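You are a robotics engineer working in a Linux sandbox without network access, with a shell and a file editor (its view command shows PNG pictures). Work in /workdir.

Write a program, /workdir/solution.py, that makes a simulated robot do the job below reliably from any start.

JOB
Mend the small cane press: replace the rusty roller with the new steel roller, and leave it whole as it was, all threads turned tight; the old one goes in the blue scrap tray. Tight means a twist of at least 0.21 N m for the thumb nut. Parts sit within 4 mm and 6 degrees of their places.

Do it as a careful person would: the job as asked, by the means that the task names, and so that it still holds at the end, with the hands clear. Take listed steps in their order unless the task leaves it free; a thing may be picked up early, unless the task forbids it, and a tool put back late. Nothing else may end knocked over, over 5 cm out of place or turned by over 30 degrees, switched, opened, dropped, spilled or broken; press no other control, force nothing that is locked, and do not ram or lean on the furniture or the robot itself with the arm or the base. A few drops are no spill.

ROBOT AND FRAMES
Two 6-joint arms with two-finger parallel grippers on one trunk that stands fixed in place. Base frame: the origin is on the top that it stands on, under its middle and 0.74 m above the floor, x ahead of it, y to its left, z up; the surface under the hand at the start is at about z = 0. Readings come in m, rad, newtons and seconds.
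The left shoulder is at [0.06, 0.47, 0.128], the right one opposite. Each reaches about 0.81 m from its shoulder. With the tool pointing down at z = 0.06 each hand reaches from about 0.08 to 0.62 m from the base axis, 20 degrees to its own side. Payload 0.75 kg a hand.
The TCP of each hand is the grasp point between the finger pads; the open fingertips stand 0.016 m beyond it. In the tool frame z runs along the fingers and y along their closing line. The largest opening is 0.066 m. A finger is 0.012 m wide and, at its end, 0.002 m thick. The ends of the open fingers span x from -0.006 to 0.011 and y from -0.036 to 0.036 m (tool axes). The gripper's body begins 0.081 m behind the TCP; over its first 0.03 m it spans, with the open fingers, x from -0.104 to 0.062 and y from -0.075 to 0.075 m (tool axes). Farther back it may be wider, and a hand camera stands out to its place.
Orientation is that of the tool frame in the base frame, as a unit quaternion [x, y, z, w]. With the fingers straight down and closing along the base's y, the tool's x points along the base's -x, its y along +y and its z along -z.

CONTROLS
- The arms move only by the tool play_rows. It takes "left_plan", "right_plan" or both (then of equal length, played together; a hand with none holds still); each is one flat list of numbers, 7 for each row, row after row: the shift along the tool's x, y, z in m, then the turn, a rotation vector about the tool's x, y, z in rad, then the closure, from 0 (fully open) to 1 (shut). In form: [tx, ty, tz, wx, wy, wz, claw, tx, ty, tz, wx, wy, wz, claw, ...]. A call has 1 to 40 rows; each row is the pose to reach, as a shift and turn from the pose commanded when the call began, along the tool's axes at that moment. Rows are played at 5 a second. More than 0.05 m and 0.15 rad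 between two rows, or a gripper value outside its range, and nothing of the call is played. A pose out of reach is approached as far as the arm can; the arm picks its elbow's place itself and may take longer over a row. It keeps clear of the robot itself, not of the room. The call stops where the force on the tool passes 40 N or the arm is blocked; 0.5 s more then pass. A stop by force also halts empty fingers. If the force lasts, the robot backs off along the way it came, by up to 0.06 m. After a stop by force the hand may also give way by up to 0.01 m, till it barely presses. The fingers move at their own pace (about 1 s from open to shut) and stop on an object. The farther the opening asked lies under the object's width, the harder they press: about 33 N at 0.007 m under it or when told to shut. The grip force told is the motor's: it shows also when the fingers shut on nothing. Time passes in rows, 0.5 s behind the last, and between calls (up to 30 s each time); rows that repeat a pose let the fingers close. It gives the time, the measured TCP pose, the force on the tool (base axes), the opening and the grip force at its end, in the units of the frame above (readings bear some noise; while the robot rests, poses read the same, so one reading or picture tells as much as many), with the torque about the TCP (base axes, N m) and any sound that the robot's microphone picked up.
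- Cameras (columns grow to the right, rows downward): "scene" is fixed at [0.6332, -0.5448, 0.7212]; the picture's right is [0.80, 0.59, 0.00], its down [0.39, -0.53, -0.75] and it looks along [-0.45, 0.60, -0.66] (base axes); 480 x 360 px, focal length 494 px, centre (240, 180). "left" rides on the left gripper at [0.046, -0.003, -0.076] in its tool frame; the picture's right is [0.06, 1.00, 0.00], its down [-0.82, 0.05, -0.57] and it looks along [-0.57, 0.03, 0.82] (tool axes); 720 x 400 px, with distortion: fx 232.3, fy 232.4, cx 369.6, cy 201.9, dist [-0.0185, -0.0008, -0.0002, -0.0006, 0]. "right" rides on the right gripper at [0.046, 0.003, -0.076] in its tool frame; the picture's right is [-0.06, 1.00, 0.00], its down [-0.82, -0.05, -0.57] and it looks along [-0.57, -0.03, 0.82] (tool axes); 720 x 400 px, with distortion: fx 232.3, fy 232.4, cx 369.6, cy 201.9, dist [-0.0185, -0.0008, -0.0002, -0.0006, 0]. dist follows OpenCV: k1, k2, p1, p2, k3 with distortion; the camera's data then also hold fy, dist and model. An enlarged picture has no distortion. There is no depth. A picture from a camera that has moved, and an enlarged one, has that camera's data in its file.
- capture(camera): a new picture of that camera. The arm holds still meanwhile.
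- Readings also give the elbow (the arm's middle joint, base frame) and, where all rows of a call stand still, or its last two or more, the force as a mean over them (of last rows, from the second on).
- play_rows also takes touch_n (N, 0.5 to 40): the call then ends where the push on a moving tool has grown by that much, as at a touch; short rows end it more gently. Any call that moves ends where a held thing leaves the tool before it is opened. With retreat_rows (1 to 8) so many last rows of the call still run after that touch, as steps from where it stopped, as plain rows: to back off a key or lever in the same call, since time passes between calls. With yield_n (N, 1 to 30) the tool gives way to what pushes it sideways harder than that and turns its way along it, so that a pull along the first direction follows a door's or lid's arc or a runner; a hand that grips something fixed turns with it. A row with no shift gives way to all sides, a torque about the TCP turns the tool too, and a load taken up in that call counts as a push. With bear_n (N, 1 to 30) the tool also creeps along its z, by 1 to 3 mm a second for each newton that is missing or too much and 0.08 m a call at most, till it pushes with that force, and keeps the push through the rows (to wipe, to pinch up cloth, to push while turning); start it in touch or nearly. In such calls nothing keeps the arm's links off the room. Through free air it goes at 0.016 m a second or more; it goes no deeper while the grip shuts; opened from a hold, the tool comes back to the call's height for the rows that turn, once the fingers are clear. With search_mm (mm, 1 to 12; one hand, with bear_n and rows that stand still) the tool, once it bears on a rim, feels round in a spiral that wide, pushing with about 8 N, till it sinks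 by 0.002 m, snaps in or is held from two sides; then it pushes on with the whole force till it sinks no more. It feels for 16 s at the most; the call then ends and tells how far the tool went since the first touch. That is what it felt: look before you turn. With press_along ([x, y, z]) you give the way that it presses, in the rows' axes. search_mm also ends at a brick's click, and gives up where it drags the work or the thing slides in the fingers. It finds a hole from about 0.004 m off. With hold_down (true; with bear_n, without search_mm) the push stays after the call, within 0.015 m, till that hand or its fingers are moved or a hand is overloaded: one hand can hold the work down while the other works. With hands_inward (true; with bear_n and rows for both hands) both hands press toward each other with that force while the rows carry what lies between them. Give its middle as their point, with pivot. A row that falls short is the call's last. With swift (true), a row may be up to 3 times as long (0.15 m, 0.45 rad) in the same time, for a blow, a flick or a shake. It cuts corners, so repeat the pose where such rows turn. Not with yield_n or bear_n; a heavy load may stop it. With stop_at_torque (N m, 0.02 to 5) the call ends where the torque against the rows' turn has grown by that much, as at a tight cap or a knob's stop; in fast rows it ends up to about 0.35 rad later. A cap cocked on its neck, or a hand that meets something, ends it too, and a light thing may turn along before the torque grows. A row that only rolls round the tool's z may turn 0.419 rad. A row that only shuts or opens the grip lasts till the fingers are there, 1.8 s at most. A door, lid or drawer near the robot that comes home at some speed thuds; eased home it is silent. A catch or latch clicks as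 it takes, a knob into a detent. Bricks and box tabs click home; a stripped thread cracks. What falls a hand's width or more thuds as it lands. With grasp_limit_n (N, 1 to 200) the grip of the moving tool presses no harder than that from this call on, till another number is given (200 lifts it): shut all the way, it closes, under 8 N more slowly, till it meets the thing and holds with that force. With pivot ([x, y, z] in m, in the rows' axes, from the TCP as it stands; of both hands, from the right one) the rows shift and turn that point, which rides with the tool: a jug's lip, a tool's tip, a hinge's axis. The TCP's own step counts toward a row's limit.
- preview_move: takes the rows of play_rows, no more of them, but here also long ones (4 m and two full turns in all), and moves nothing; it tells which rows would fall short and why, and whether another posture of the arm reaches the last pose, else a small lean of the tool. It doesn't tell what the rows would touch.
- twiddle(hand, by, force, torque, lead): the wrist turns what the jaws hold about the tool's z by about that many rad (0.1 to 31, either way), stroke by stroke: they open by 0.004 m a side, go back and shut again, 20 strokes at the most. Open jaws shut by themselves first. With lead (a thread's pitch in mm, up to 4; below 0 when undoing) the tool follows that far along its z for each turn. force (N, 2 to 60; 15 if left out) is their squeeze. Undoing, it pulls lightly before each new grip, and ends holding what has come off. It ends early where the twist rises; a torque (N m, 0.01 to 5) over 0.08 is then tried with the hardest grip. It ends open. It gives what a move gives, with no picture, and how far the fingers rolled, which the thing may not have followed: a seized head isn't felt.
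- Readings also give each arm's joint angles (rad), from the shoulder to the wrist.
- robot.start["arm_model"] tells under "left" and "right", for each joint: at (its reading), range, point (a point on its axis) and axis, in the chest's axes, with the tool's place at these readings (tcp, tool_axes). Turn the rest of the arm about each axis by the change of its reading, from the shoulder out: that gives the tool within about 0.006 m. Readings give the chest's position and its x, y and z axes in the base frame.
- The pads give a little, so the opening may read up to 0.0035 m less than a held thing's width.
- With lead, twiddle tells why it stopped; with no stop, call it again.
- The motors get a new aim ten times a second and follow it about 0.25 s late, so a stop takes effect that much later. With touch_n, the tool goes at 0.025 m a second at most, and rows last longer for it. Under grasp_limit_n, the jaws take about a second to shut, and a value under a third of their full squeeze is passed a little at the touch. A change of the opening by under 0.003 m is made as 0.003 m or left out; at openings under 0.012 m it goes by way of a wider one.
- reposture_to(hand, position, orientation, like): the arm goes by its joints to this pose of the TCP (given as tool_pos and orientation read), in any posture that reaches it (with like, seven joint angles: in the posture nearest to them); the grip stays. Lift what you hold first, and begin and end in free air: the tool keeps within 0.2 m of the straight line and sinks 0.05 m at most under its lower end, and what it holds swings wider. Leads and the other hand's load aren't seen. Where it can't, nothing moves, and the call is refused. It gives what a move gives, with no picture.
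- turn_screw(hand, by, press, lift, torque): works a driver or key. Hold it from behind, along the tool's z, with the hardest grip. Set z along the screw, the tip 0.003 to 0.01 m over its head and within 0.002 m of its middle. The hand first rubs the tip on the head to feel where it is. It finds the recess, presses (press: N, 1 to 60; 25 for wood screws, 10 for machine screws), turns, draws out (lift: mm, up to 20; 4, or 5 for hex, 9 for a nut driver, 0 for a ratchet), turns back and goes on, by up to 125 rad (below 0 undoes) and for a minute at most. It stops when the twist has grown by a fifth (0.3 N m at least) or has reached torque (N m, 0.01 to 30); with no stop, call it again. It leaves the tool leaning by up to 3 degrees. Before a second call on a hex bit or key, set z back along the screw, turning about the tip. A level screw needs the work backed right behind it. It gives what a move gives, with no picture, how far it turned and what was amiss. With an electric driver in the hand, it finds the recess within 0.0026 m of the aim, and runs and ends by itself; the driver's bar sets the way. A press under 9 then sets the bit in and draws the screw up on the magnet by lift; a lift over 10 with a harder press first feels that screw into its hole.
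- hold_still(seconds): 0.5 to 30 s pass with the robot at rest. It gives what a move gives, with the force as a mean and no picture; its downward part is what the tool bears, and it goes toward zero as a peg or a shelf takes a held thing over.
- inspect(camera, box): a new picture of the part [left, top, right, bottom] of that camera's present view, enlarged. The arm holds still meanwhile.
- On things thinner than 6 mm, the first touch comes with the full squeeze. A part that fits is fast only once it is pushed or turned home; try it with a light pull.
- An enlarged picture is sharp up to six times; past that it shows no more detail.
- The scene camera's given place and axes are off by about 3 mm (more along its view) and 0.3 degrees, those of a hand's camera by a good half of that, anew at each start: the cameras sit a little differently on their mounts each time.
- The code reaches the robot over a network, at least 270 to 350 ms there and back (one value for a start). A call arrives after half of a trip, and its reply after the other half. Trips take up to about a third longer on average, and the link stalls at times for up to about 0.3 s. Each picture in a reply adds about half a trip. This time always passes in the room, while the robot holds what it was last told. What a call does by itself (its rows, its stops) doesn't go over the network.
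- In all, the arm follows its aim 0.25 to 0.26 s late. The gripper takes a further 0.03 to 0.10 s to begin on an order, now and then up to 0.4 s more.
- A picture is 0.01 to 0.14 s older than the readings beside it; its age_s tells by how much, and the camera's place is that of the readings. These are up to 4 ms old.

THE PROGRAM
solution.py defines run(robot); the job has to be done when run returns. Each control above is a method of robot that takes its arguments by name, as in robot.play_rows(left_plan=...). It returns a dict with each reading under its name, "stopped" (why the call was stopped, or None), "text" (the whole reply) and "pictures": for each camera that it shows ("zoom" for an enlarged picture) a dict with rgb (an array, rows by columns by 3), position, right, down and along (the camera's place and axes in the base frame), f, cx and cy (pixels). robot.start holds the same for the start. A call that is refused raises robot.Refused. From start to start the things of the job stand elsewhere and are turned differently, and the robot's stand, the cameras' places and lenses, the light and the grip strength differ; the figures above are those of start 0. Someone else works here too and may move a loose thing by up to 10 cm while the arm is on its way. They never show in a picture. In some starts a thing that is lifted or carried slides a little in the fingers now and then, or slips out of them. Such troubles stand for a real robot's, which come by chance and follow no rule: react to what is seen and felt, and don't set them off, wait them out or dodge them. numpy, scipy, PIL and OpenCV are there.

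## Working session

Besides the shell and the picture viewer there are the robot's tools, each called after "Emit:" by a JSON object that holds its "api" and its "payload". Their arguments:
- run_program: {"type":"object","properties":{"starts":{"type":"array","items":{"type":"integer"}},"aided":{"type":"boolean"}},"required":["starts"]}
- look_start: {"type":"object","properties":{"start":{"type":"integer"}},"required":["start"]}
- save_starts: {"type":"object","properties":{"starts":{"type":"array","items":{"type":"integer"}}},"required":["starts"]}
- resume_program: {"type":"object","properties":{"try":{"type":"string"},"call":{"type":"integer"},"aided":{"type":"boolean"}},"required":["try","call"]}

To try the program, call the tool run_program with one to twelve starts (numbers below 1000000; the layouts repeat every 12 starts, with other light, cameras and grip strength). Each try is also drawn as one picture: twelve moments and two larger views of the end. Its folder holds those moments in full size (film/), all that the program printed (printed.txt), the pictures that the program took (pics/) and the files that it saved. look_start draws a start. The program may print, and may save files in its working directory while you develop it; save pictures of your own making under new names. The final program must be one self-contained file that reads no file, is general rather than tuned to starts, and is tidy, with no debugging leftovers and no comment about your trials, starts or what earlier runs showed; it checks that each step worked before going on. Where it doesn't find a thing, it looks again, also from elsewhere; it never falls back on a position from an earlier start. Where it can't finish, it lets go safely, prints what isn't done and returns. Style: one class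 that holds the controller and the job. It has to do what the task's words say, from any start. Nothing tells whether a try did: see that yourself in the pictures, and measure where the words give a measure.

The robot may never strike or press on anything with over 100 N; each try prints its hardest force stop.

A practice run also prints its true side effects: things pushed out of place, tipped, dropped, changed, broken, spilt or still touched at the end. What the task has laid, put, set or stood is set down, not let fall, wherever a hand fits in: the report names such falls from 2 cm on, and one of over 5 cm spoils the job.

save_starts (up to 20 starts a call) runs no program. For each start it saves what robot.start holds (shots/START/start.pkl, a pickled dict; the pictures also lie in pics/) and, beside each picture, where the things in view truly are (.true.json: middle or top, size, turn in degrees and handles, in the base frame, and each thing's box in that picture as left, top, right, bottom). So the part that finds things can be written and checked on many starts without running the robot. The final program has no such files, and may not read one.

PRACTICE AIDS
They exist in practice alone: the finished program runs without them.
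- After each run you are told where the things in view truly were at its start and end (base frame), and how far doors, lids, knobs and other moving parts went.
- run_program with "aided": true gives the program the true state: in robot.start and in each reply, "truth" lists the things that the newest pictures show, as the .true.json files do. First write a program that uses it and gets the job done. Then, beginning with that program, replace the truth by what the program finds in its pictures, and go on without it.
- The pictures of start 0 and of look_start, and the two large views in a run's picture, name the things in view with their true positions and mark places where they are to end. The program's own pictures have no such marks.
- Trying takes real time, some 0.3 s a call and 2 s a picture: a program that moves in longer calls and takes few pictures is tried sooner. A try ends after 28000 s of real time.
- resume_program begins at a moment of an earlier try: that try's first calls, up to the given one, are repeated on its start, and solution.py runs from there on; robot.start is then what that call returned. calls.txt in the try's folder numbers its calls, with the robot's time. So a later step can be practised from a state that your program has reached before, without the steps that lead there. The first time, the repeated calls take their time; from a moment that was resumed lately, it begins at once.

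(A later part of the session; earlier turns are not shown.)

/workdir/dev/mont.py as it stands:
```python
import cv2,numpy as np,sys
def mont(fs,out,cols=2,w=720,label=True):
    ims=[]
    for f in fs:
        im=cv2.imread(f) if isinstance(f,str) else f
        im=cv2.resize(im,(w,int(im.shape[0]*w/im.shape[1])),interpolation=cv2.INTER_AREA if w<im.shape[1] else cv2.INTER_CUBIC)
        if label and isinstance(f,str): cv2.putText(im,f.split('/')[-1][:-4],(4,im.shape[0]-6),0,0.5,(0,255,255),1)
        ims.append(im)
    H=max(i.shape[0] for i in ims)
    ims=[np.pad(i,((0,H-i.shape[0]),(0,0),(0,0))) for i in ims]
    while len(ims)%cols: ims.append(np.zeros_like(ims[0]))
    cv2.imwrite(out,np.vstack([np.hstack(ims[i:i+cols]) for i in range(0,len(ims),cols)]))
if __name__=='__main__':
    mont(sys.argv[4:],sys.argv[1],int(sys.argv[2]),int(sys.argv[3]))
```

```bash
cd /workdir/runs; awk -F'[][]' '$2>=247 && $2<=284' 016_start10/trace.txt | cut -c1-200; echo; awk -F'[][]' '$2>=318 && $2<=350' 016_start7/trace.txt | cut -c1-200
```

```text
[247] play right 12 to [  69.7 -201.4  178.3] miss [1.1 0.8 0.1] [ 0.1  0.3 -0.3] q [ 3. -3.  3. -4.  3. -2.] F [1.5, 1.2, -13.4] gap 42.0
[248] held new roller fit 0.85 len 786 change [-0.2  0.1  0.5] [ 0.  -0.1  0. ] now [-0.3  0.1 -0.3] [ 0.  -0.1  0. ] at [  68.8 -203.   177.8] [([0.238, -0.249, 0.176], 89.0, 0)]
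[248] checkpoint new roller held t=544 cpu 39
[249] play right 4 to [  69.  -202.3  235. ] miss [0.5 0.  0.4] [ 0.2 -0.3 -0.3] q [-1. -6.  7.  0. -8. -6.] F [-0.3, 2.0, -12.8] gap 42.0
[250] play right 7 to [ 90.2 -39.  235. ] miss [ 0.2 -1.   1.8] [0.3 0.6 0.3] q [ 2.  5. -2. -9.  3.  6.] F [-6.6, -14.8, -12.7] gap 42.0
[251] press right fit 0.83 len 752 surprise at tool [-0.1  0.  -0.3] [ 0.1 -0.1  0. ]
[252] play right 4 to [  0.1   0.7 235. ] miss [-0.6  1.   1.2] [ 0.7  0.6 -0.2] q [  9.   6.  -5. -14.   6.   3.] F [-2.6, -15.9, -12.4] gap 42.0
[253] play right 4 to [  0.1   0.7 180.7] miss [-1.5 -3.4 -0.5] [0.5 0.3 0.1] q [ -2.  10. -16. -10.   8.   1.] F [2.2, 12.0, -3.7] gap 42.0
[254] held new roller fit 0.82 len 765 change [ 0.  -0.1 -0.1] [ 0.   0.1 -0.1] now [-0.2  0.1 -0.4] [ 0.   0.1 -0.1] at [  3.7   1.4 180.3] [([0.174, -0.045, 0.179], 90.0, 0)]
[255] play right 2 to [  0.1   0.8 169.6] miss [ 0.8 -2.2  4.9] [ 0.2  0.6 -0.1] q [-3.  7.  6. -6. -4. -3.] F [4.0, 15.8, -1.8] gap 42.0
[256] play right 1 to [  0.1   0.8 169.6] miss [ 0.8 -1.7  2.3] [ 0.1  0.6 -0.1] q [-3.  6. -1. -3.  4. -4.] F [0.3, -2.6, -10.8] gap 42.0
[257] play right 1 to [  0.1   0.8 169.6] miss [-0.7 -1.8  1.9] [ 0.1  0.2 -0.1] q [-2.  6. -3. -3. -1. -3.] F [3.0, 13.2, -2.5] gap 42.0
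[258] play right 1 to [  0.1   0.8 169.6] miss [ 0.4 -1.2  3.2] [ 0.1  0.3 -0.1] q [-1.  4.  4. -4. -4. -2.] F [3.4, 15.1, -2.1] gap 42.0
[259] play right 1 to [  0.1   0.8 169.6] miss [ 1.  -0.8  2.3] [-0.   0.5 -0.1] q [-2.  4.  2. -2.  3. -3.] F [-0.7, -4.1, -11.7] gap 42.0
[260] play right 1 to [  0.1   0.8 169.6] miss [ 0.9 -1.1  1.7] [ 0.1  0.4 -0.1] q [-2.  3.  1. -3.  2. -3.] F [-0.2, -0.2, -10.2] gap 42.0
[260] above [([0.171, -0.047, 0.166], 90.0, 0)] [  1.1  -0.9 167.3]
[261] play right 2 to [  0.1   0.8 160.9] miss [ 0.2 -1.  -0.6] [ 0.2 -0.1 -0.1] q [-1. -2.  0. -3. -1. -1.] F [3.5, 14.2, -1.7] gap 42.0
[262] play right 2 to [  0.1   0.8 154.5] miss [-0.3 -1.4  1.4] [ 0.1  0.1 -0. ] q [-2.  4. -0. -1. -2. -3.] F [-1.3, -3.4, -3.2] gap 42.0
[263] held new roller fit 0.81 len 759 change [-0.  0.  0.] [ 0.  -0.1  0. ] now [-0.3  0.1 -0.4] [ 0.  -0.1  0. ] at [  1.4  -0.1 152.4] [([0.171, -0.046, 0.151], 90.0, 0)]
[264] play right 2 to [  0.1   0.8 146. ] miss [-0.9 -1.3 -0.4] [ 0.1  0.1 -0. ] q [-2.  5. -8. -2.  5. -2.] F [0.4, 1.6, 0.2] gap 42.0
[265] play right 2 to [  0.1   0.8 139.4] miss [-0.7 -1.1 -1. ] [ 0.1 -0.1  0.3] q [-2.  1. -6. -1.  3.  4.] F [1.3, 4.1, -0.3] gap 42.0
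[266] play right 2 to [  0.1   0.8 133.4] miss [-1.4 -1.  -0.3] [-0.1  0.1  0. ] q [ -2.   6. -11.   1.   6.  -2.] F [0.4, 0.8, 0.0] gap 42.0
[267] play right 2 to [  0.1   0.8 126.7] miss [-1.2 -1.  -1.6] [ 0.1 -0.1  0. ] q [-1.  2. -9. -1.  5. -0.] F [2.9, 9.4, -4.5] gap 42.0
[268] play right 2 to [  0.1   0.8 121.3] miss [-1.2 -0.6 -1.1] [0.  0.  0.1] q [-1.  4. -9. -0.  6.  0.] F [0.3, 0.8, -0.2] gap 42.0
[269] play right 2 to [  0.1   0.8 115.4] miss [-1.1 -0.6 -1.1] [-0.1 -0.2  0.1] q [-2.  1. -5.  2.  1. -1.] F [0.5, 0.9, -0.2] gap 42.0
[270] play right 2 to [  0.1   0.8 109.5] miss [-1.2 -0.3 -0.9] [-0.1 -0.2  0.1] q [-1.  1. -4.  2. -0. -0.] F [0.7, 0.3, 0.2] gap 42.0
[271] play right 2 to [  0.1   0.8 103.4] miss [-0.9 -0.3 -0.4] [-0.1 -0.3 -0. ] q [-2. -0. -1.  4. -3. -4.] F [0.3, 3.1, -0.2] gap 42.0
[272] play right 2 to [ 0.1  0.8 96.8] miss [-1.2 -0.6 -1.2] [-0.1 -0.3 -0. ] q [-2. -0. -4.  4. -1. -4.] F [-0.4, 0.7, 0.5] gap 42.0
[273] play right 2 to [ 0.1  0.8 91. ] miss [-1.1 -0.5 -1.7] [-0.1 -0.3 -0. ] q [-2. -1. -4.  4.  1. -4.] F [0.6, 1.4, 0.7] gap 42.0
[274] play right 2 to [ 0.1  0.8 85.7] miss [-1.1 -0.4 -0.5] [-0.2 -0.2 -0. ] q [-2.  1. -4.  5. -1. -4.] F [-0.7, 1.0, 0.5] gap 42.0
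[275] play right 2 to [ 0.1  0.8 79.2] miss [-1.3 -0.4 -1.4] [0. 0. 0.] q [ 0.  3. -9. -1.  7.  1.] F [0.0, -0.1, 4.8] gap 42.0
[276] play right 2 to [ 0.1  0.8 73.6] miss [-0.4 -0.5 -3.4] [ 0.1 -0.1  0. ] q [ 0. -4. -7. -2.  9.  1.] F [-1.5, -2.9, 5.3] gap 42.0
[277] play right 2 to [ 0.1  0.8 69.9] miss [-0.3 -0.6 -4.8] [0. 0. 0.] q [ -1.  -5. -10.  -1.  15.   0.] F [0.4, -2.0, 13.5] gap 41.8
[278] play right 2 to [ 0.1  0.8 67.7] miss [-0.6 -0.7 -6.4] [ 0.1 -0.2 -0.1] q [-1. -9. -9. -1. 14. -2.] F [0.5, 0.5, 16.5] gap 41.6
[279] ended 7.53567809694744 [([0.17, -0.047, 0.074], 90.0, 6)] [ 0.7  0.6 73.5]
[279] SETBACK the new roller does not go down to its place [([0.17, -0.047, 0.074], 90.0, 6)]
[279] checkpoint setback t=591 cpu 41
[280] play right 17 to [  0.8   1.3 210. ] miss [-0.8  0.1  7.5] [-0.3  0.7 -0.1] q [-1. 12.  7.  2. -6. -2.] F [-0.7, 0.6, -12.5] gap 41.6
[281] held new roller fit 0.85 len 791 change [ 0.8 -0.1 -1.7] [-0.  -4.5  0.1] now [ 0.5  0.1 -2.1] [ 0.  -4.5  0.1] at [  0.4   0.5 203.8] [([0.171, -0.046, 0.203], 90.0, 4)]
[282] play right 3 to [  0.4   1.9 235. ] miss [ 1.8 -0.3 -5.5] [ 0.2 -0.4 -0.1] q [ -1. -10.  -4.  -2.   6.  -2.] F [-3.9, -16.4, -13.6] gap 41.6
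[283] play right 10 to [ -21.4 -238.9  235. ] miss [ 1.3 -0.  -3.9] [ 0.4 -2.   0.3] q [-11. -27.   5.   8. -13.  -5.] F [3.9, 9.0, -0.7] gap 41.6
[284] sight right rest fit 0.81 paint 0.90 len 663 at [ 158.93 -255.39    1.13] yaw -1.3 off [ 0.4  0.8 -0.1] [-0.1 -0.1  0.1] [([0.16, -0.251, 0.021], 89.0, 0)]

[318] play right 1 to [ -0.1   0.1 172.2] miss [ 0.6 -1.  -0. ] [ 0.3  0.2 -0. ] q [ 0.  0. -1. -7.  2. -0.] F [2.3, 8.1, -5.7] gap 43.3
[318] above [([0.171, 0.003, 0.167], 90.0, 1)] [  1.   -0.6 169. ]
[319] play right 2 to [ -0.1   0.1 165.2] miss [-0.3 -0.9 -2. ] [ 0.4 -0.   0.1] q [ 1. -0. -6. -7.  4.  3.] F [3.6, 16.1, -2.2] gap 43.3
[320] play right 2 to [ -0.1   0.1 160.2] miss [-0.4 -1.2 -2. ] [ 0.3 -0.3  0. ] q [-0. -3. -2. -5. -1.  1.] F [3.1, 13.7, -2.9] gap 43.3
[321] play right 2 to [ -0.1   0.1 155.2] miss [-0.8 -1.3 -2.5] [ 0.4 -0.4  0.2] q [ 0. -3. -4. -6. -1.  4.] F [-0.5, 2.1, -1.7] gap 43.3
[322] play right 1 to [ -0.1   0.1 155.2] miss [-0.6 -1.3 -2.1] [ 0.4 -0.4  0.2] q [ 0. -3. -1. -6. -3.  4.] F [0.0, 2.4, -1.0] gap 43.3
[323] held new roller fit 0.78 len 762 change [-0.1  0.1  0.2] [-0.  -0.3  0. ] now [-1.   0.1  2.4] [0.  0.7 0. ] at [  1.4   0.3 153.9] [([0.171, 0.004, 0.152], 90.0, 1)]
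[324] play right 2 to [ -0.1   0.1 150.3] miss [-0.8 -1.8 -3.2] [ 0.5 -0.4  0.1] q [-0. -4. -4. -7. -1.  3.] F [0.1, 1.0, -0.6] gap 43.3
[325] play right 2 to [ -0.1   0.1 146.5] miss [-0.7 -1.7 -1.2] [ 0.5 -0.6  0.1] q [ -1.  -6.   5.  -6. -12.   2.] F [0.4, 3.3, -0.9] gap 43.3
[326] play right 2 to [ -0.1   0.1 140.7] miss [-0.2 -1.4 -0.9] [ 0.4 -0.5  0.1] q [ -1.  -7.   8.  -5. -12.   1.] F [1.6, 2.5, -1.1] gap 43.3
[327] play right 2 to [ -0.1   0.1 134.6] miss [-1.1 -1.2 -2.4] [ 0.3 -0.4  0. ] q [-1. -2. -6. -3. -0.  1.] F [0.2, -1.8, -2.0] gap 43.3
[328] play right 2 to [ -0.1   0.1 130. ] miss [-1.1 -1.5 -4.2] [ 0.3 -0.3  0. ] q [ -1.  -2. -11.  -5.   7.   1.] F [1.1, -0.1, 1.2] gap 43.3
[329] play right 2 to [ -0.1   0.1 127.3] miss [-0.9 -1.2 -3.4] [ 0.3 -0.4  0. ] q [-1. -3. -6. -3.  2. -0.] F [-0.1, 1.2, 0.0] gap 43.3
[330] play right 2 to [ -0.1   0.1 123.6] miss [-0.9 -1.3 -4.2] [ 0.3 -0.4 -0. ] q [-1. -4. -8. -3.  5. -1.] F [1.0, 0.5, -0.8] gap 43.3
[331] play right 2 to [ -0.1   0.1 120.8] miss [-1.  -1.3 -3.5] [ 0.3 -0.5 -0. ] q [-1. -5. -4. -2. -1. -1.] F [-0.3, 0.2, -0.7] gap 43.3
[332] play right 2 to [ -0.1   0.1 117.4] miss [-1.1 -1.2 -3.4] [ 0.3 -0.6 -0.1] q [-1. -6. -2. -3. -4. -1.] F [0.8, 1.0, -0.4] gap 43.3
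[333] play right 2 to [ -0.1   0.1 113.8] miss [-0.7  0.1 -2.3] [ 0.3 -0.6 -0.1] q [ 2. -8.  5. -3. -9.  1.] F [0.8, 1.6, -1.1] gap 43.3
[334] play right 2 to [ -0.1   0.1 109.1] miss [-0.8 -0.1 -2.3] [ 0.2 -0.3  0.1] q [ 1. -3. -3. -2.  1.  2.] F [-1.6, -2.7, -1.9] gap 43.3
[335] play right 2 to [ -0.1   0.1 104.4] miss [-1.1 -0.5 -3.8] [ 0.2 -0.5 -0.1] q [ 0. -6. -3. -2. -1. -1.] F [0.3, 1.0, 0.4] gap 43.3
[336] play right 2 to [ -0.1   0.1 101.3] miss [-1.  -0.4 -3.8] [ 0.1 -0.5  0. ] q [-1. -6. -3.  1. -0. -1.] F [0.5, 0.6, -0.4] gap 43.3
[337] play right 2 to [-0.1  0.1 98. ] miss [-0.9 -0.3 -4.3] [ 0.1 -0.7 -0. ] q [-1. -9.  0.  2. -3. -1.] F [-0.2, 0.1, -0.5] gap 43.3
[338] play right 2 to [-0.1  0.1 95.4] miss [-0.9 -0.4 -5. ] [ 0.2 -0.6 -0. ] q [-0. -9. -3. -0.  0. -1.] F [-0.9, -1.0, 0.8] gap 43.3
[339] play right 2 to [-0.1  0.1 93.4] miss [-0.9 -0.3 -4.4] [ 0.3 -0.8  0. ] q [  1. -11.   3.  -2.  -6.   2.] F [0.4, 1.8, -0.5] gap 43.3
[340] play right 2 to [-0.1  0.1 90.8] miss [-0.5 -0.5 -2.8] [ 0.1 -0.3 -0.1] q [-0. -4. -2. -1.  1. -1.] F [-1.1, -3.3, -2.7] gap 43.3
[341] play right 2 to [-0.1  0.1 86.6] miss [-1.  -0.6 -2.5] [ 0.1 -0.  -0.1] q [ -0.   1. -10.  -1.   8.  -2.] F [-1.7, -4.5, -2.7] gap 43.3
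[342] play right 2 to [-0.1  0.1 82.2] miss [-1.  -0.7 -2.2] [ 0.1 -0.4 -0.1] q [-1. -3. -3.  1. -1. -3.] F [0.1, 1.4, 0.6] gap 43.3
[343] play right 2 to [-0.1  0.1 77.4] miss [-0.3 -0.4 -4.5] [ 0.  -0.4 -0. ] q [-1. -8. -3.  1.  4. -2.] F [-0.2, -1.3, 3.0] gap 43.1
[344] play right 2 to [-0.1  0.1 74.9] miss [-0.  -0.4 -4.8] [ 0.  -0.5 -0.1] q [ -1. -11.   2.   2.   0.  -3.] F [0.1, -1.5, 3.1] gap 43.1
[345] play right 2 to [-0.1  0.1 72.7] miss [-0.  -0.4 -6.5] [ 0.3 -0.4 -0.1] q [  1. -13.  -1.  -3.   5.  -1.] F [-0.8, -3.4, 3.5] gap 43.1
[346] ended 10.086666205690085 [([0.17, 0.004, 0.075], 90.0, 5)] [ 0.3  0.  75.8]
[346] SETBACK the new roller does not go down to its place [([0.17, 0.004, 0.075], 90.0, 5)]
[346] checkpoint setback t=731 cpu 55
[347] play right 17 to [  0.3  -0.  210. ] miss [ 1.1  0.8 -2.4] [ 0.2 -0.3  0.4] q [  2. -10.   8.  -2.  -5.   8.] F [-3.9, -15.4, -11.8] gap 43.1
[348] held new roller fit 0.80 len 789 change [ 0.4 -0.1 -0.5] [ 0.  -4.8  0.2] now [-0.8  0.   1.8] [ 0.  -4.1  0.2] at [ -0.7  -1.2 209.5] [([0.169, 0.002, 0.208], 90.0, 6)]
[349] play right 2 to [ -0.7  -1.2 235. ] miss [ 0.1 -0.1  0.1] [-0.1  0.3  0. ] q [-0.  4. -7.  1.  8. -0.] F [-3.5, -16.5, -13.3] gap 43.1
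[350] play right 12 to [ -19.  -281.2  235. ] miss [-0.   2.3 -0.4] [-0.1 -1.9  0.2] q [  3. -24.  15.   8. -25.   6.] F [4.0, 7.6, -2.1] gap 43.1
```

```bash
cd /workdir/runs/016_start10; ls s*.jpg | sed -n 1,200p | tr '\n' ' ' | cut -c1-4000
```

```text
s002_001_fingers_92.jpg s004_002_fingers_93.jpg s005_003_press_80.jpg s006_004_press_80.jpg s006_005_tray_93.jpg s007_006_tray_61.jpg s007_007_rest_61.jpg s008_008_rest_83.jpg s011_009_press_78.jpg s013_010_press_75.jpg s015_011_press_73.jpg s017_012_press_71.jpg s020_013_press_68.jpg s022_014_press_87.jpg s057_015_heldbacknut_66.jpg s062_016_heldbacknut_67.jpg s070_017_backnut_77.jpg s074_018_press_82.jpg s076_019_press_81.jpg s078_020_press_80.jpg s080_021_press_79.jpg s083_022_press_81.jpg s085_023_press_86.jpg s123_024_heldfrontnut_69.jpg s129_025_heldfrontnut_72.jpg s137_026_frontnut_76.jpg s141_027_press_78.jpg s144_028_press_85.jpg s151_029_heldbridge_80.jpg s156_030_heldbridge_83.jpg s164_031_bridge_92.jpg s168_032_press_79.jpg s171_033_press_72.jpg s178_034_heldtoproller_74.jpg s181_035_rest_72.jpg s184_036_heldtoproller_69.jpg s194_037_rest_61.jpg s195_038_toproller_65.jpg s201_039_press_82.jpg s204_040_press_69.jpg s213_041_heldrustyroller_80.jpg s216_042_tray_95.jpg s219_043_heldrustyroller_88.jpg s232_044_tray_79.jpg s233_045_rustyroller_87.jpg s238_046_rest_72.jpg s239_047_newroller_69.jpg s241_048_rest_60.jpg s242_049_newroller_75.jpg s248_050_heldnewroller_84.jpg s251_051_press_82.jpg s254_052_heldnewroller_82.jpg s263_053_heldnewroller_80.jpg s281_054_heldnewroller_85.jpg s284_055_rest_80.jpg s287_056_heldnewroller_79.jpg s298_057_rest_68.jpg s299_058_newroller_67.jpg s303_059_rest_68.jpg s304_060_newroller_71.jpg s306_061_rest_60.jpg s307_062_newroller_76.jpg s313_063_heldnewroller_85.jpg s316_064_press_84.jpg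 s319_065_heldnewroller_81.jpg s328_066_heldnewroller_82.jpg s345_067_press_76.jpg s346_068_newroller_53.jpg s350_069_rest_81.jpg s351_070_toproller_80.jpg s353_071_rest_71.jpg s354_072_toproller_79.jpg s360_073_heldtoproller_79.jpg s363_074_press_79.jpg s366_075_heldtoproller_72.jpg s374_076_heldtoproller_71.jpg s387_077_press_69.jpg s388_078_toproller_71.jpg s392_079_bridge_93.jpg s394_080_bridge_87.jpg s401_081_heldbridge_79.jpg s404_082_press_85.jpg s407_083_heldbridge_83.jpg s426_084_press_75.jpg s427_085_bridge_90.jpg s431_086_frontnut_80.jpg s433_087_frontnut_77.jpg s439_088_heldfrontnut_68.jpg s442_089_press_73.jpg s445_090_press_80.jpg s446_091_heldfrontnut_71.jpg s487_092_press_73.jpg s488_093_frontnut_71.jpg s493_094_backnut_78.jpg s495_095_backnut_73.jpg s501_096_heldbacknut_70.jpg s504_097_press_64.jpg s507_098_press_72.jpg s508_099_heldbacknut_68.jpg s545_100_press_63.jpg s546_101_backnut_70.jpg 
```

```bash
cd /workdir/runs/016_start10; python3 ../../dev/mont.py /tmp/m.png 2 720 s017_012* s204_040* s213_041* s251_051* s345_067* s346_068*
```

```text
(no output)
```

View /tmp/m.png

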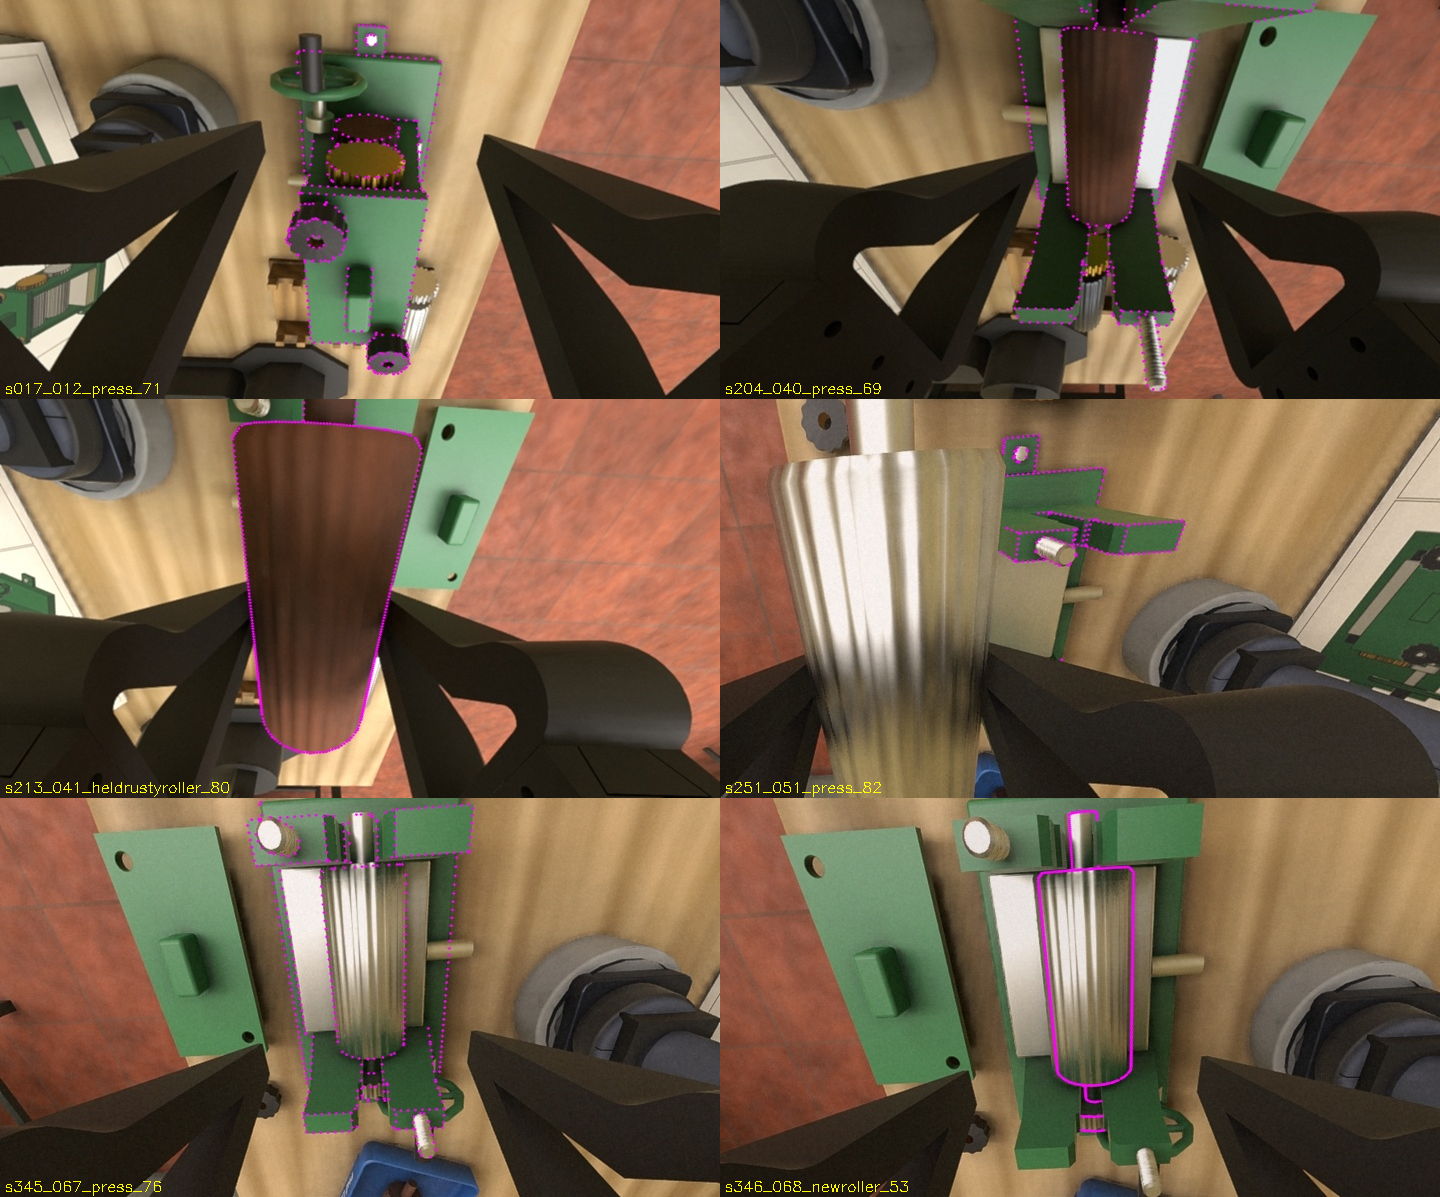

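```bash
cd /workdir/runs; awk -F'[][]' '($2>=339 && $2<=349) || ($2>=365 && $2<=373) || ($2>=386 && $2<=395)' 016_start0/trace.txt | cut -c1-200; echo; awk -F'[][]' '$2>=400 && $2<=410' 016_start9/trace.txt | cut -c1-200; echo; awk -F'[][]' '$2>=333 && $2<=341' 016_start10/trace.txt | cut -c1-200;  echo; awk -F'[][]' '$2>=282 && $2<=291' 016_start3/trace.txt | cut -c1-200
```

```text
[339] play right 2 to [ -0.2   0.9 161.3] miss [-0.   0.8  0.4] [-0.  -0.  -0.1] q [ 1. -1.  3.  0. -2. -1.] F [7.3, 19.9, -2.0] gap 42.5
[340] play right 2 to [ -0.2   0.9 153.9] miss [ 0.3 -1.4  0.9] [ 0.2 -0.2  0.2] q [ -2.  -4.   9.  -3. -11.   2.] F [-0.1, 0.7, -4.4] gap 42.5
[341] held top roller fit 0.72 len 777 change [-0.2  0.2  0.8] [-0.  -1.5  0.2] now [-0.3 -0.1 -0.2] [-0.1 -1.   0.2] at [  1.2  -0.5 151.9] [([0.221, 0.003, 0.152], 89.0, 54)]
[342] play right 2 to [ -0.2   0.9 145.8] miss [ 0.  -0.6  0.7] [ 0.2 -0.3  0.1] q [ -1.  -4.  10.  -1. -12.   0.] F [2.5, 7.8, -1.5] gap 42.5
[343] play right 2 to [ -0.2   0.9 138.1] miss [-0.2 -0.1 -0.2] [ 0.3 -0.5 -0.3] q [  1.  -7.  11.  -3. -14.  -3.] F [2.8, 7.4, -1.2] gap 42.5
[344] play right 2 to [ -0.2   0.9 131.3] miss [ 0.1 -0.2 -1.8] [ 0.3 -0.6 -0.2] q [  0.  -9.  10.  -1. -11.  -4.] F [2.5, 6.4, -1.9] gap 42.5
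[345] play right 2 to [ -0.2   0.9 126.1] miss [-0.4 -0.3 -2.5] [ 0.5 -0.8 -0.2] q [  1. -12.  11.  -4. -16.  -2.] F [3.0, 4.7, -1.1] gap 42.5
[346] play right 2 to [ -0.2   0.9 121.6] miss [-0.3 -0.7 -6.7] [ 0.5 -0.8 -0.1] q [  0. -14.   1.  -4.  -3.  -0.] F [-1.5, -8.3, -5.3] gap 42.5
[347] ended 12.333767778190479 [([0.22, 0.004, 0.128], 90.0, 54)] [  0.5   0.5 127.5]
[347] SETBACK the top roller does not go down to its place [([0.22, 0.004, 0.128], 90.0, 54)]
[347] checkpoint setback t=710 cpu 64
[348] play right 11 to [  0.5   1.1 210. ] miss [ 1.9 -1.  -5.8] [ 0.2 -1.   0.2] q [ -4. -20.  14.   2. -11.  -0.] F [-5.8, -16.9, -12.2] gap 42.5
[349] held top roller fit 0.79 len 782 change [ 0.   0.  -0.2] [-0.   0.8  0. ] now [-0.3 -0.1 -0.4] [-0.1 -0.2  0. ] at [  1.5  -1.3 214.8] [([0.221, 0.002, 0.215], 90.0, 54)]
[365] play right 2 to [ -0.2   0.8 145.9] miss [-0.1 -0.3 -0.9] [ 0.  -0.2  0.2] q [-1. -1. -1.  1. -0.  3.] F [2.2, 6.8, -0.5] gap 42.5
[366] play right 2 to [ -0.2   0.8 139.8] miss [-0.1 -0.3 -1.7] [ 0.  -0.3  0.1] q [-1. -4.  1.  2. -2. -0.] F [2.5, 6.9, -0.3] gap 42.5
[367] play right 2 to [ -0.2   0.8 134.5] miss [-0.2 -0.6 -2.7] [ 0.3 -0.4  0.1] q [-0. -6.  0. -2. -3.  1.] F [2.1, 5.9, -1.0] gap 42.5
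[368] play right 2 to [ -0.2   0.8 130.2] miss [ 0.5 -0.6 -2.3] [ 0.3 -0.2  0.1] q [-0. -6.  3. -3. -2.  1.] F [3.9, 5.6, 0.3] gap 42.5
[369] play right 2 to [ -0.2   0.8 125.5] miss [-0.3 -0.6 -4.5] [ 0.4 -0.4  0.1] q [ 1. -7. -4. -5.  2.  3.] F [3.0, 4.1, -0.5] gap 42.5
[370] play right 2 to [ -0.2   0.8 123. ] miss [-1.1 -0.4 -6.2] [ 0.5 -0.6  0.1] q [ 2. -9. -6. -5.  2.  4.] F [1.6, 3.0, -0.5] gap 42.5
[371] ended 13.080406188356722 [([0.22, 0.004, 0.128], 90.0, 54)] [  0.3   1.1 128.5]
[371] SETBACK the top roller does not go down to its place [([0.22, 0.004, 0.128], 90.0, 54)]
[371] checkpoint setback t=744 cpu 66
[372] play right 11 to [  0.2   1.8 210. ] miss [ 1.5  1.2 -4.8] [-0.1 -0.8 -0.1] q [ -1. -18.  15.   7.  -9.  -3.] F [-6.1, -16.8, -13.2] gap 42.5
[373] held top roller fit 0.78 len 785 change [ 0.   0.1 -0.2] [-0.   0.3 -0.1] now [-0.3 -0.  -0.4] [-0.2 -0.1 -0.1] at [ -1.1  -0.8 214.4] [([0.219, 0.003, 0.214], 90.0, 54)]
[386] play right 2 to [ -0.    0.6 134.9] miss [-0.2 -0.1 -2.3] [ 0.1 -0.2  0.1] q [-0. -4. -2.  0.  1.  1.] F [1.0, 4.4, -0.3] gap 41.3
[387] play right 2 to [ -0.    0.6 130.2] miss [ 0.  -0.2 -3.3] [ 0.1 -0.2  0.1] q [-0. -4. -4.  0.  4.  1.] F [0.8, 4.0, 0.1] gap 41.3
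[388] play right 2 to [ -0.    0.6 126.5] miss [ 0.5 -0.4 -2. ] [ 0.1 -0.2  0.1] q [-0. -5.  1. -2. -0.  1.] F [1.8, 4.5, -0.3] gap 41.3
[389] play right 2 to [ -0.    0.6 121.5] miss [ 0.3 -0.3 -4.5] [ 0.1 -0.2  0.1] q [-1. -6. -5.  0.  7.  0.] F [2.2, 2.2, -1.0] gap 41.3
[390] play right 2 to [ -0.    0.6 119. ] miss [-0.7 -0.4 -5. ] [ 0.1 -0.4 -0.1] q [-1. -5. -9.  1.  6. -2.] F [-0.2, 2.6, -0.1] gap 41.3
[391] play right 2 to [ -0.    0.6 117. ] miss [ 0.1 -0.2 -3.2] [ 0.1 -0.2 -0.1] q [-0. -5. -2.  0.  3. -2.] F [1.0, 3.5, -1.1] gap 41.3
[392] play right 2 to [ -0.    0.6 113.2] miss [-0.1 -0.2 -4.3] [ 0.1 -0.4 -0.1] q [-1. -7. -3.  1.  2. -2.] F [0.7, 2.0, -0.3] gap 41.3
[393] play right 2 to [ -0.    0.6 111.9] miss [-0.  -0.1 -4.4] [ 0.1 -0.2 -0.1] q [-0. -6. -5.  0.  6. -2.] F [1.0, 1.8, -0.6] gap 41.3
[394] play right 2 to [ -0.    0.6 111.9] miss [ 0.1 -0.2 -3.9] [ 0.1 -0.2  0.1] q [-0. -6. -4.  0.  5.  1.] F [0.5, 0.8, 0.5] gap 41.3
[395] ended -1.1169248943196513 [([0.22, 0.003, 0.117], 90.0, 49)] [  0.2  -0.  115.1]

[400] play right 2 to [ -0.1   2.2 137.8] miss [-0.4  0.4 -4.5] [ 0.4 -0.8 -0.2] q [  2. -12.   4.  -1.  -6.  -2.] F [1.1, 0.4, -0.6] gap 43.0
[401] play right 2 to [ -0.1   2.2 135.3] miss [ 0.3 -0.2 -4.7] [ 0.5 -0.9 -0. ] q [  1. -17.  10.  -3. -12.   1.] F [2.7, 1.9, 1.4] gap 43.0
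[402] play right 2 to [ -0.1   2.2 133. ] miss [-0.3 -0.4 -3.1] [ 0.2 -0.4 -0. ] q [-0. -7. -0. -1. -2. -1.] F [-3.2, -12.7, -8.2] gap 43.0
[403] play right 2 to [ -0.1   2.2 129.2] miss [-1.5 -0.5 -4.8] [ 0.3 -0.8  0.1] q [ 0. -9. -3.  0. -4.  2.] F [0.8, 1.2, 1.8] gap 43.0
[404] play right 2 to [ -0.1   2.2 127. ] miss [-1.  -0.2 -4.3] [ 0.1 -0.9 -0. ] q [ -1. -10.   1.   3.  -6.  -2.] F [0.9, 1.7, -0.6] gap 43.0
[405] play right 2 to [ -0.1   2.2 124.4] miss [-0.8 -0.5 -5.3] [ 0.3 -0.8  0.2] q [ -0. -12.   0.   0.  -4.   2.] F [0.8, 1.0, 0.7] gap 43.0
[406] play right 2 to [ -0.1   2.2 122.7] miss [ 1.4 -0.3 -3. ] [ 0.4 -0.4  0. ] q [ -0. -13.  10.  -4.  -6.   1.] F [2.3, 3.2, -0.3] gap 43.0
[407] play right 2 to [ -0.1   2.2 118.6] miss [-1.4 -0.7 -6.4] [ 0.5 -1.2  0. ] q [  0. -15.   1.  -1.  -8.   0.] F [1.1, -0.6, 0.4] gap 43.0
[408] ended 8.079312885461807 [([0.22, -0.045, 0.123], 90.0, 56)] [  0.5   1.5 123.6]
[408] SETBACK the top roller does not go down to its place [([0.22, -0.045, 0.123], 90.0, 56)]
[408] checkpoint setback t=804 cpu 54
[409] play right 11 to [  0.6   3.5 210. ] miss [0.8 0.7 5.9] [-0.1  0.2  0. ] q [  1.  -1.  21.   0. -16.   1.] F [-3.9, -9.2, -12.6] gap 43.0
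[410] held top roller fit 0.83 len 782 change [ 0.  -0.1 -0.1] [-0.   0.5  0. ] now [1.1 0.  0.2] [-0.4  0.3  0. ] at [ -0.2   1.  202.8] [([0.22, -0.046, 0.202], 90.0, 56)]

[333] play right 2 to [  0.1   0.9 115.7] miss [ 0.9 -0.9  0.2] [ 0.   0.3 -0. ] q [-2.  1. -1. -2.  4. -1.] F [0.2, 2.6, 0.9] gap 41.8
[334] play right 2 to [  0.1   0.9 108.5] miss [ 0.5 -0.4  1.8] [-0.1  0.3  0. ] q [-2.  4.  0.  1.  1. -2.] F [1.2, 2.2, 0.6] gap 41.8
[335] play right 2 to [ 0.1  0.9 99.7] miss [ 0.1 -0.6  0.4] [0.  0.1 0. ] q [-1.  2. -1. -1.  2.  0.] F [-0.2, 2.8, -0.3] gap 41.8
[336] play right 2 to [ 0.1  0.9 92.3] miss [ 0.3 -0.3  0.6] [0.  0.1 0.1] q [-0.  1.  0. -1.  1.  1.] F [0.9, 2.1, -0.3] gap 41.8
[337] play right 2 to [ 0.1  0.9 84.7] miss [ 0.5 -0.   0.9] [-0.   0.2  0.1] q [-0.  2.  0. -1.  2.  2.] F [0.4, 0.6, -0.1] gap 41.8
[338] play right 2 to [ 0.1  0.9 76.8] miss [1.3 0.1 1.9] [-0.1  0.5 -0.2] q [-0.  4.  1. -0.  3. -4.] F [1.0, 3.7, -1.4] gap 41.8
[339] play right 2 to [ 0.1  0.9 67.9] miss [ 0.9 -0.3 -0.8] [-0.   0.2 -0.4] q [-1. -1. -1. -1.  6. -7.] F [0.1, 2.7, -0.6] gap 41.8
[340] play right 2 to [ 0.1  0.9 61.7] miss [ 0.9 -0.5 -6. ] [-0.   0.1 -0.2] q [ -1. -10.  -6.  -0.  17.  -5.] F [2.9, 6.7, 17.4] gap 41.8
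[341] ended 1.4470794831034917 [([0.17, -0.047, 0.067], 90.0, 1)] [ 0.4 -0.9 67.4]

[282] play right 2 to [  0.1   1.  102.2] miss [-0.3 -0.6 -1.8] [ 0.3 -0.1 -0. ] q [ 1. -2. -3. -4.  3.  2.] F [-1.4, 1.0, -0.1] gap 42.3
[283] play right 2 to [ 0.1  1.  97. ] miss [ 0.2 -0.4 -0.9] [ 0.2  0.  -0. ] q [ 0. -2. -1. -3.  2.  1.] F [-1.8, 2.1, -0.4] gap 42.3
[284] play right 2 to [ 0.1  1.  90.9] miss [ 0.4 -0.5 -2.2] [ 0.2  0.  -0. ] q [ 0. -4. -2. -3.  5.  1.] F [-2.1, 1.5, -0.4] gap 42.3
[285] play right 2 to [ 0.1  1.  86.1] miss [ 0.2 -0.5 -1.9] [ 0.3 -0.1  0. ] q [ 1. -4. -1. -5.  2.  2.] F [-0.5, 1.1, -0.2] gap 42.3
[286] play right 2 to [ 0.1  1.  81. ] miss [ 0.  -0.5 -2.1] [ 0.3 -0.1  0. ] q [ 1. -4. -2. -5.  3.  3.] F [-1.3, 0.9, 1.0] gap 42.3
[287] play right 2 to [ 0.1  1.  76.1] miss [ 0.3 -0.5 -2.5] [ 0.3 -0.1  0. ] q [ 1. -5. -1. -5.  4.  3.] F [-1.3, 1.2, 0.4] gap 42.3
[288] play right 2 to [ 0.1  1.  71.6] miss [ 0.5 -0.6 -0.9] [0.1 0.1 0. ] q [-1. -1. -1. -3.  4.  1.] F [-1.7, 1.7, 0.4] gap 42.3
[289] play right 2 to [ 0.1  1.  65.5] miss [-0.3 -0.3 -3.4] [0.1 0.1 0. ] q [ 1. -3. -8. -3. 12.  3.] F [-1.7, -0.9, 8.0] gap 42.3
[290] play right 2 to [ 0.1  1.  62.6] miss [-0.3 -0.3 -6.3] [ 0.1 -0.1  0. ] q [  0.  -8. -10.  -2.  17.   2.] F [-2.1, 3.5, 14.5] gap 42.3
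[291] ended 1.2835667193236422 [([0.17, -0.046, 0.066], 90.0, 0)] [ 0.3  0.3 67.5]
```

```bash
cd /workdir/runs; grep -h "held new" 016_start11/trace.txt | cut -c1-200; echo; grep -h "held " 016_start*/trace.txt | grep fit | awk '{n=$3; for(i=1;i<=NF;i++) if($i=="fit") f=$(i+1); s[n]=s[n]" "f} END{for(k in s) print k, s[k]}' | fold -w 220; ls 016_start11/*heldnew* | tr '\n' ' '; ls 016_start11/st*.pkl | wc -l
```

```text
[243] held new roller fit 0.50 len 778 change [-0.7  0.7  2.5] [-0.1 -3.2  0.8] now [-1.4  0.7  2. ] [-0.1 -3.2  0.8] at [  78.4 -295.2  174.1] [([0.3, -0.292, 0.174], 77.0, 0)]
[249] held new roller fit 0.55 len 753 change [ 0.1 -0.1 -0.6] [ 0.   0.7 -0.2] now [-1.2  0.6  1.5] [-0.1 -2.5 -0.2] at [  2.5   0.5 180.1] [([0.223, 0.004, 0.181], 91.0, 3)]
[254] held new roller fit 0.59 len 764 change [ 2.6 -0.4 -2. ] [ 0.1  2.2 -0.7] now [ 1.4  0.2 -0.5] [-0.1 -0.3 -0.7] at [  1.2  -2.6 152.4] [([0.221, 0.003, 0.151], 91.0, 3)]
[266] held new roller fit 0.76 len 789 change [-2.3 -0.2  0.1] [0.  0.6 0.2] now [-0.9 -0.  -0.4] [-0.   0.3  0.2] at [ -0.5  -1.8 212.5] [([0.219, 0.002, 0.212], 91.0, 2)]
[272] held new roller fit 0.81 len 785 change [ 0.   0.  -0.1] [ 0.   0.1 -0.1] now [-0.9  0.  -0.5] [-0.   0.4 -0.1] at [  0.1   0.3 174.3] [([0.22, 0.004, 0.173], 90.0, 1)]
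[277] held new roller fit 0.74 len 769 change [-0.1  0.1  0.1] [ 0.  -0.2 -0. ] now [-0.9  0.1 -0.4] [-0.   0.1 -0. ] at [  0.5   0.3 153.1] [([0.22, 0.003, 0.152], 90.0, 0)]
[288] held new roller fit 0.82 len 787 change [ 0.  -0.2 -0.1] [0.  0.3 0.1] now [-0.9 -0.  -0.5] [-0.   0.4  0.1] at [ -0.8  -1.9 217.1] [([0.219, 0.002, 0.216], 90.0, 1)]
[294] held new roller fit 0.79 len 710 change [-0.1  0.  -3.1] [ 0.   4.4 -0. ] now [-1.  -0.  -3.6] [ 0.   4.9 -0. ] at [  0.2   1.5 178.2] [([0.22, 0.005, 0.176], 90.0, 5)]
[303] held new roller fit 0.79 len 802 change [-0.2  0.1  0. ] [ 0. -3. -0.] now [-1.1  0.  -3.6] [ 0.   1.9 -0. ] at [  0.4   1.  155.3] [([0.22, 0.004, 0.154], 90.0, 4)]
[309] held new roller fit 0.79 len 721 change [ 0.3 -0.1 -1.1] [0.  3.1 0. ] now [-0.9 -0.  -4.7] [0.  4.9 0. ] at [ -0.2  -0.8 214.9] [([0.22, 0.003, 0.214], 90.0, 1)]
[315] held new roller fit 0.72 len 803 change [-1.1  0.   0.4] [-0.   0.4 -0. ] now [-2.1 -0.  -4.3] [ 0.   5.3 -0. ] at [  83.  -291.5   71. ] [([0.304, -0.288, 0.068], 77.0, 0)]
[340] held new roller fit 0.56 len 714 change [0.2 1.6 6.7] [-0.4 -1.3  0.8] now [0.5 1.6 6.7] [-0.4 -1.3  0.8] at [  77.9 -293.5  171.7] [([0.301, -0.289, 0.175], 76.0, 1)]
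[346] held new roller fit 0.62 len 708 change [0.  0.2 0.2] [-0.1  0.  -0.2] now [0.5 1.8 6.9] [-0.4 -1.3 -0.2] at [  2.1   0.7 176.6] [([0.224, 0.005, 0.182], 90.0, 2)]
[352] held new roller fit 0.63 len 709 change [-0.   0.1  0. ] [-0.   0.  -0.1] now [0.5 1.9 6.9] [-0.5 -1.3 -0.1] at [  0.6  -0.8 154.9] [([0.222, 0.003, 0.16], 90.0, 2)]
[368] held new roller fit 0.65 len 720 change [ 0.  -0.1  0.4] [0.  0.9 0.1] now [0.6 1.8 7.3] [-0.5 -0.4  0.1] at [ -1.5  -3.2 208.5] [([0.22, 0.001, 0.214], 90.0, 2)]
[374] held new roller fit 0.61 len 626 change [-1.3 -0.1 -4.4] [ 0.   5.1 -0.3] now [-0.   1.7  2.8] [-0.4  4.7 -0.3] at [  0.4   1.4 180.6] [([0.222, 0.005, 0.184], 90.0, 6)]
[384] held new roller fit 0.62 len 742 change [-0.3 -0.1 -0.4] [-0.  -0.7  0. ] now [-0.4  1.7  2.4] [-0.4  4.   0. ] at [  0.7   0.3 154.6] [([0.222, 0.003, 0.158], 90.0, 1)]
[395] held new roller fit 0.54 len 785 change [-0.8 -0.5 -1.4] [ 0.1 -2.3  0.9] now [-1.2  1.1  1. ] [-0.3  1.7  0.8] at [ -1.1   1.  209.5] [([0.22, 0.003, 0.212], 90.0, 1)]
[401] held new roller fit 0.52 len 790 change [ 0.6 -0.1 -0.6] [ 0.  -0.7  0.3] now [-0.6  1.   0.4] [-0.3  1.   0.3] at [  0.5   1.6 181.6] [([0.221, 0.004, 0.183], 91.0, 3)]
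[409] held new roller fit 0.50 len 745 change [-0.7  0.1  0. ] [-0.   0.3 -0.3] now [-1.3  1.1  0.4] [-0.3  1.3 -0.3] at [ -0.4   0.5 151.6] [([0.22, 0.003, 0.153], 91.0, 4)]

front  0.68 0.67 0.67 0.68 0.70 0.73 0.68 0.72 0.70 0.74 0.67 0.69 0.65 0.66 0.72 0.75 0.65 0.69 0.70 0.73 0.75 0.72 0.66 0.68 0.65 0.69 0.67 0.69 0.69 0.68
new  0.86 0.42 0.43 0.80 0.82 0.53 0.59 0.58 0.54 0.85 0.82 0.81 0.85 0.79 0.85 0.81 0.82 0.50 0.55 0.59 0.76 0.81 0.74 0.82 0.79 0.79 0.79 0.72 0.56 0.62 0.63 0.65 0.61 0.62 0.54 0.52 0.50 0.77 0.79 0.77 0.81 0.68 0.76 
0.80 0.60 0.77 0.79 0.79 0.81 0.78 0.80 0.79 0.78 0.83 0.76 0.80 0.85 0.83 0.74 0.56 0.52 0.57 0.62 0.81 0.81 0.77 0.82 0.70 0.78 0.80 0.63 0.79 0.69 0.76 0.80 0.76 0.79 0.85 0.82 0.82
back  0.66 0.72 0.71 0.70 0.67 0.67 0.71 0.69 0.66 0.72 0.63 0.71 0.67 0.66 0.66 0.73 0.71 0.70 0.68 0.73 0.67 0.72 0.71 0.69 0.68 0.74 0.73 0.76
bridge  0.86 0.87 0.85 0.86 0.81 0.83 0.79 0.83 0.81 0.84 0.87 0.84 0.81 0.83 0.80 0.80 0.83 0.81 0.82 0.83 0.79 0.82 0.82 0.82 0.80 0.82 0.80 0.84 0.81 0.82
rusty  0.81 0.86 0.81 0.88 0.71 0.73 0.81 0.67 0.82 0.80 0.86 0.85 0.89 0.89 0.93 0.91
top  0.82 0.76 0.78 0.69 0.72 0.79 0.70 0.69 0.78 0.65 0.68 0.75 0.70 0.80 0.72 0.72 0.74 0.71 0.78 0.67 0.72 0.65 0.67 0.76 0.70 0.62 0.70 0.75 0.69 0.68 0.65 0.78 0.62 0.65 0.78 0.63 0.65 0.76 0.71 0.65 0.72 0.61 0.68 
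0.60 0.79 0.71 0.68 0.82 0.71 0.84 0.74 0.72 0.82 0.64 0.73 0.69 0.64 0.78 0.69 0.77 0.71 0.85 0.70 0.73 0.82 0.65 0.71 0.80 0.65 0.71 0.84 0.81 0.71 0.83 0.83 0.69
016_start11/s243_050_heldnewroller_49.jpg 016_start11/s249_052_heldnewroller_54.jpg 016_start11/s254_053_heldnewroller_58.jpg 016_start11/s266_054_heldnewroller_76.jpg 016_start11/s272_056_heldnewroller_81.jpg 016_start11/s277_057_heldnewroller_73.jpg 016_start11/s288_058_heldnewroller_82.jpg 016_start11/s294_060_heldnewroller_78.jpg 016_start11/s303_061_heldnewroller_78.jpg 016_start11/s309_062_heldnewroller_79.jpg 016_start11/s315_064_heldnewroller_71.jpg 016_start11/s340_071_heldnewroller_56.jpg 016_start11/s346_073_heldnewroller_61.jpg 016_start11/s352_074_heldnewroller_63.jpg 016_start11/s368_075_heldnewroller_64.jpg 016_start11/s374_077_heldnewroller_61.jpg 016_start11/s384_078_heldnewroller_62.jpg 016_start11/s395_079_heldnewroller_54.jpg 016_start11/s401_081_heldnewroller_51.jpg 016_start11/s409_082_heldnewroller_49.jpg 92
```

```bash
cd /workdir/dev; cat t24.py; cat t22.py
```

```text
from off import *
import re
cases=[]
for i in range(12):
    run=f'014_start{i}'; txt=open(f'/workdir/runs/{run}/trace.txt').read()
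    px=re.search(r"held bridge.*\n",txt)
    press={0:(.22,0),1:(.17,-.05),2:(.17,0),3:(.17,-.05),4:(.17,-.05),5:(.17,-.05),6:(.22,0),7:(.17,0),8:(.17,-.05),9:(.22,-.05),10:(.17,-.05),11:(.22,0)}[i]
    got=set()
    for n,name,tr in re.findall(r"\[(\d+)\] held (\w+ roller) fit.*\[\(\[(.*?)\]",txt):
        tr=np.array(eval(tr))
        if abs(tr[1]-press[1])<0.02 and name not in got:
            got.add(name); cases.append((run,int(n),name,tr,press))
data=[]
for run,n,name,tr,px in cases:
    m,v=state(run,n); h=v.camera
    T=m.place('press')@shift(tr[0]-px[0],tr[1]-px[1]-0.004,tr[2])
    data.append((run,name,v,m.arms[h].to_tool,m.hiding(v,name),(inverse(m.tool(h))@T)[:3,3],m.gap(h),h))
def fit(R,cue,ch=2,spread_=((3,.3,3),(.3,2,.4))):
    res={}
    for run,name,v,to_tool,hid,true,gap,h in data:
        t=C[name]; paint=t.paint if cue or t.paint!=STEEL else PLAIN
        S=shape([(np.vstack([rod(1,(0,0),R,-50+ch,50-ch,24),rod(1,(0,0),R-ch,-50,50,24)]),paint,1),(rod(1,(0,0),8 if 'top' in name else 6,-70.2,68.3,16),paint,1),(rod(1,(0,0),24.2,68.3,78.3),PLAIN,.3)])
        pose=inverse(hand_pose((0,.008,-.001),np.pi/2)) if h=='right' else inverse(hand_pose((0,-.008,-.001),-np.pi/2))
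        f=locate(v,S,to_tool@pose,spread(to_tool,*spread_),hid)
        p=inverse(to_tool)@f.pose
        res.setdefault(name,[]).append(np.r_[(p[:3,3]-true)*1e3,np.degrees(to_twist(p@inverse(pose))[4]),f.fit*10,true[[0,2]]*1e3,gap*1e3])
    return {k:np.array(x) for k,x in res.items()}
C=catalogue()
for R,cue in ((22,1),(22.5,1),(22.5,0),(22.8,0)):
    r=fit(R,cue); print('R',R,'cue',cue)
    for k,x in r.items(): print('  ',k,len(x),'mean',x.mean(0)[:5],'sd',x.std(0)[:5])
    if R==22.5 and not cue: print(r['new roller'].round(1)); print(r['top roller'].round(1))
import re,sys,glob
for f in sorted(glob.glob(f'/workdir/runs/{sys.argv[1]}_start*/trace.txt')):
    out=[]; prev=None; seen={}
    for l in open(f):
        m=re.match(r'\[(\d+)\] held (.*?) fit .*?change \[(.*?)\] \[(.*?)\] now \[(.*?)\] \[(.*?)\]',l)
        if m and 'roller' not in m[2]:
            c=[float(x) for x in (m[5]+' '+m[6]).split()]
            if abs(c[0])>2.5 or abs(c[2])>3.5 or abs(c[4])>3 or abs(c[3])>3: out.append(f'[{m[1]}] {m[2]} now {c[:5]}')
        if 'held' in l and 'not found' in l and 'roller' not in l: out.append(l.strip()[:50])
        m=re.match(r'\[(\d+)\] play (\w+) .*to \[(.*?)\].* gap ([\d.]+)',l)
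        if m:
            g=float(m[4])
            if prev and 37<g<45 and 37<prev<45 and abs(g-prev)>0.75: out.append(f'[{m[1]}] gap {prev}->{g} at {m[3]}')
            prev=g
    print(f.split('/')[3],*out[:7],sep='\n   ')
```

```bash
cd /workdir/runs; python3 ../dev/mont.py /tmp/m.png 2 720 016_start11/s243_050* 016_start11/s266_054* 016_start11/s340_071* 016_start11/s395_079* $(ls 016_start0/*heldnew* | sed -n 2,3p)
```

```text
(no output)
```

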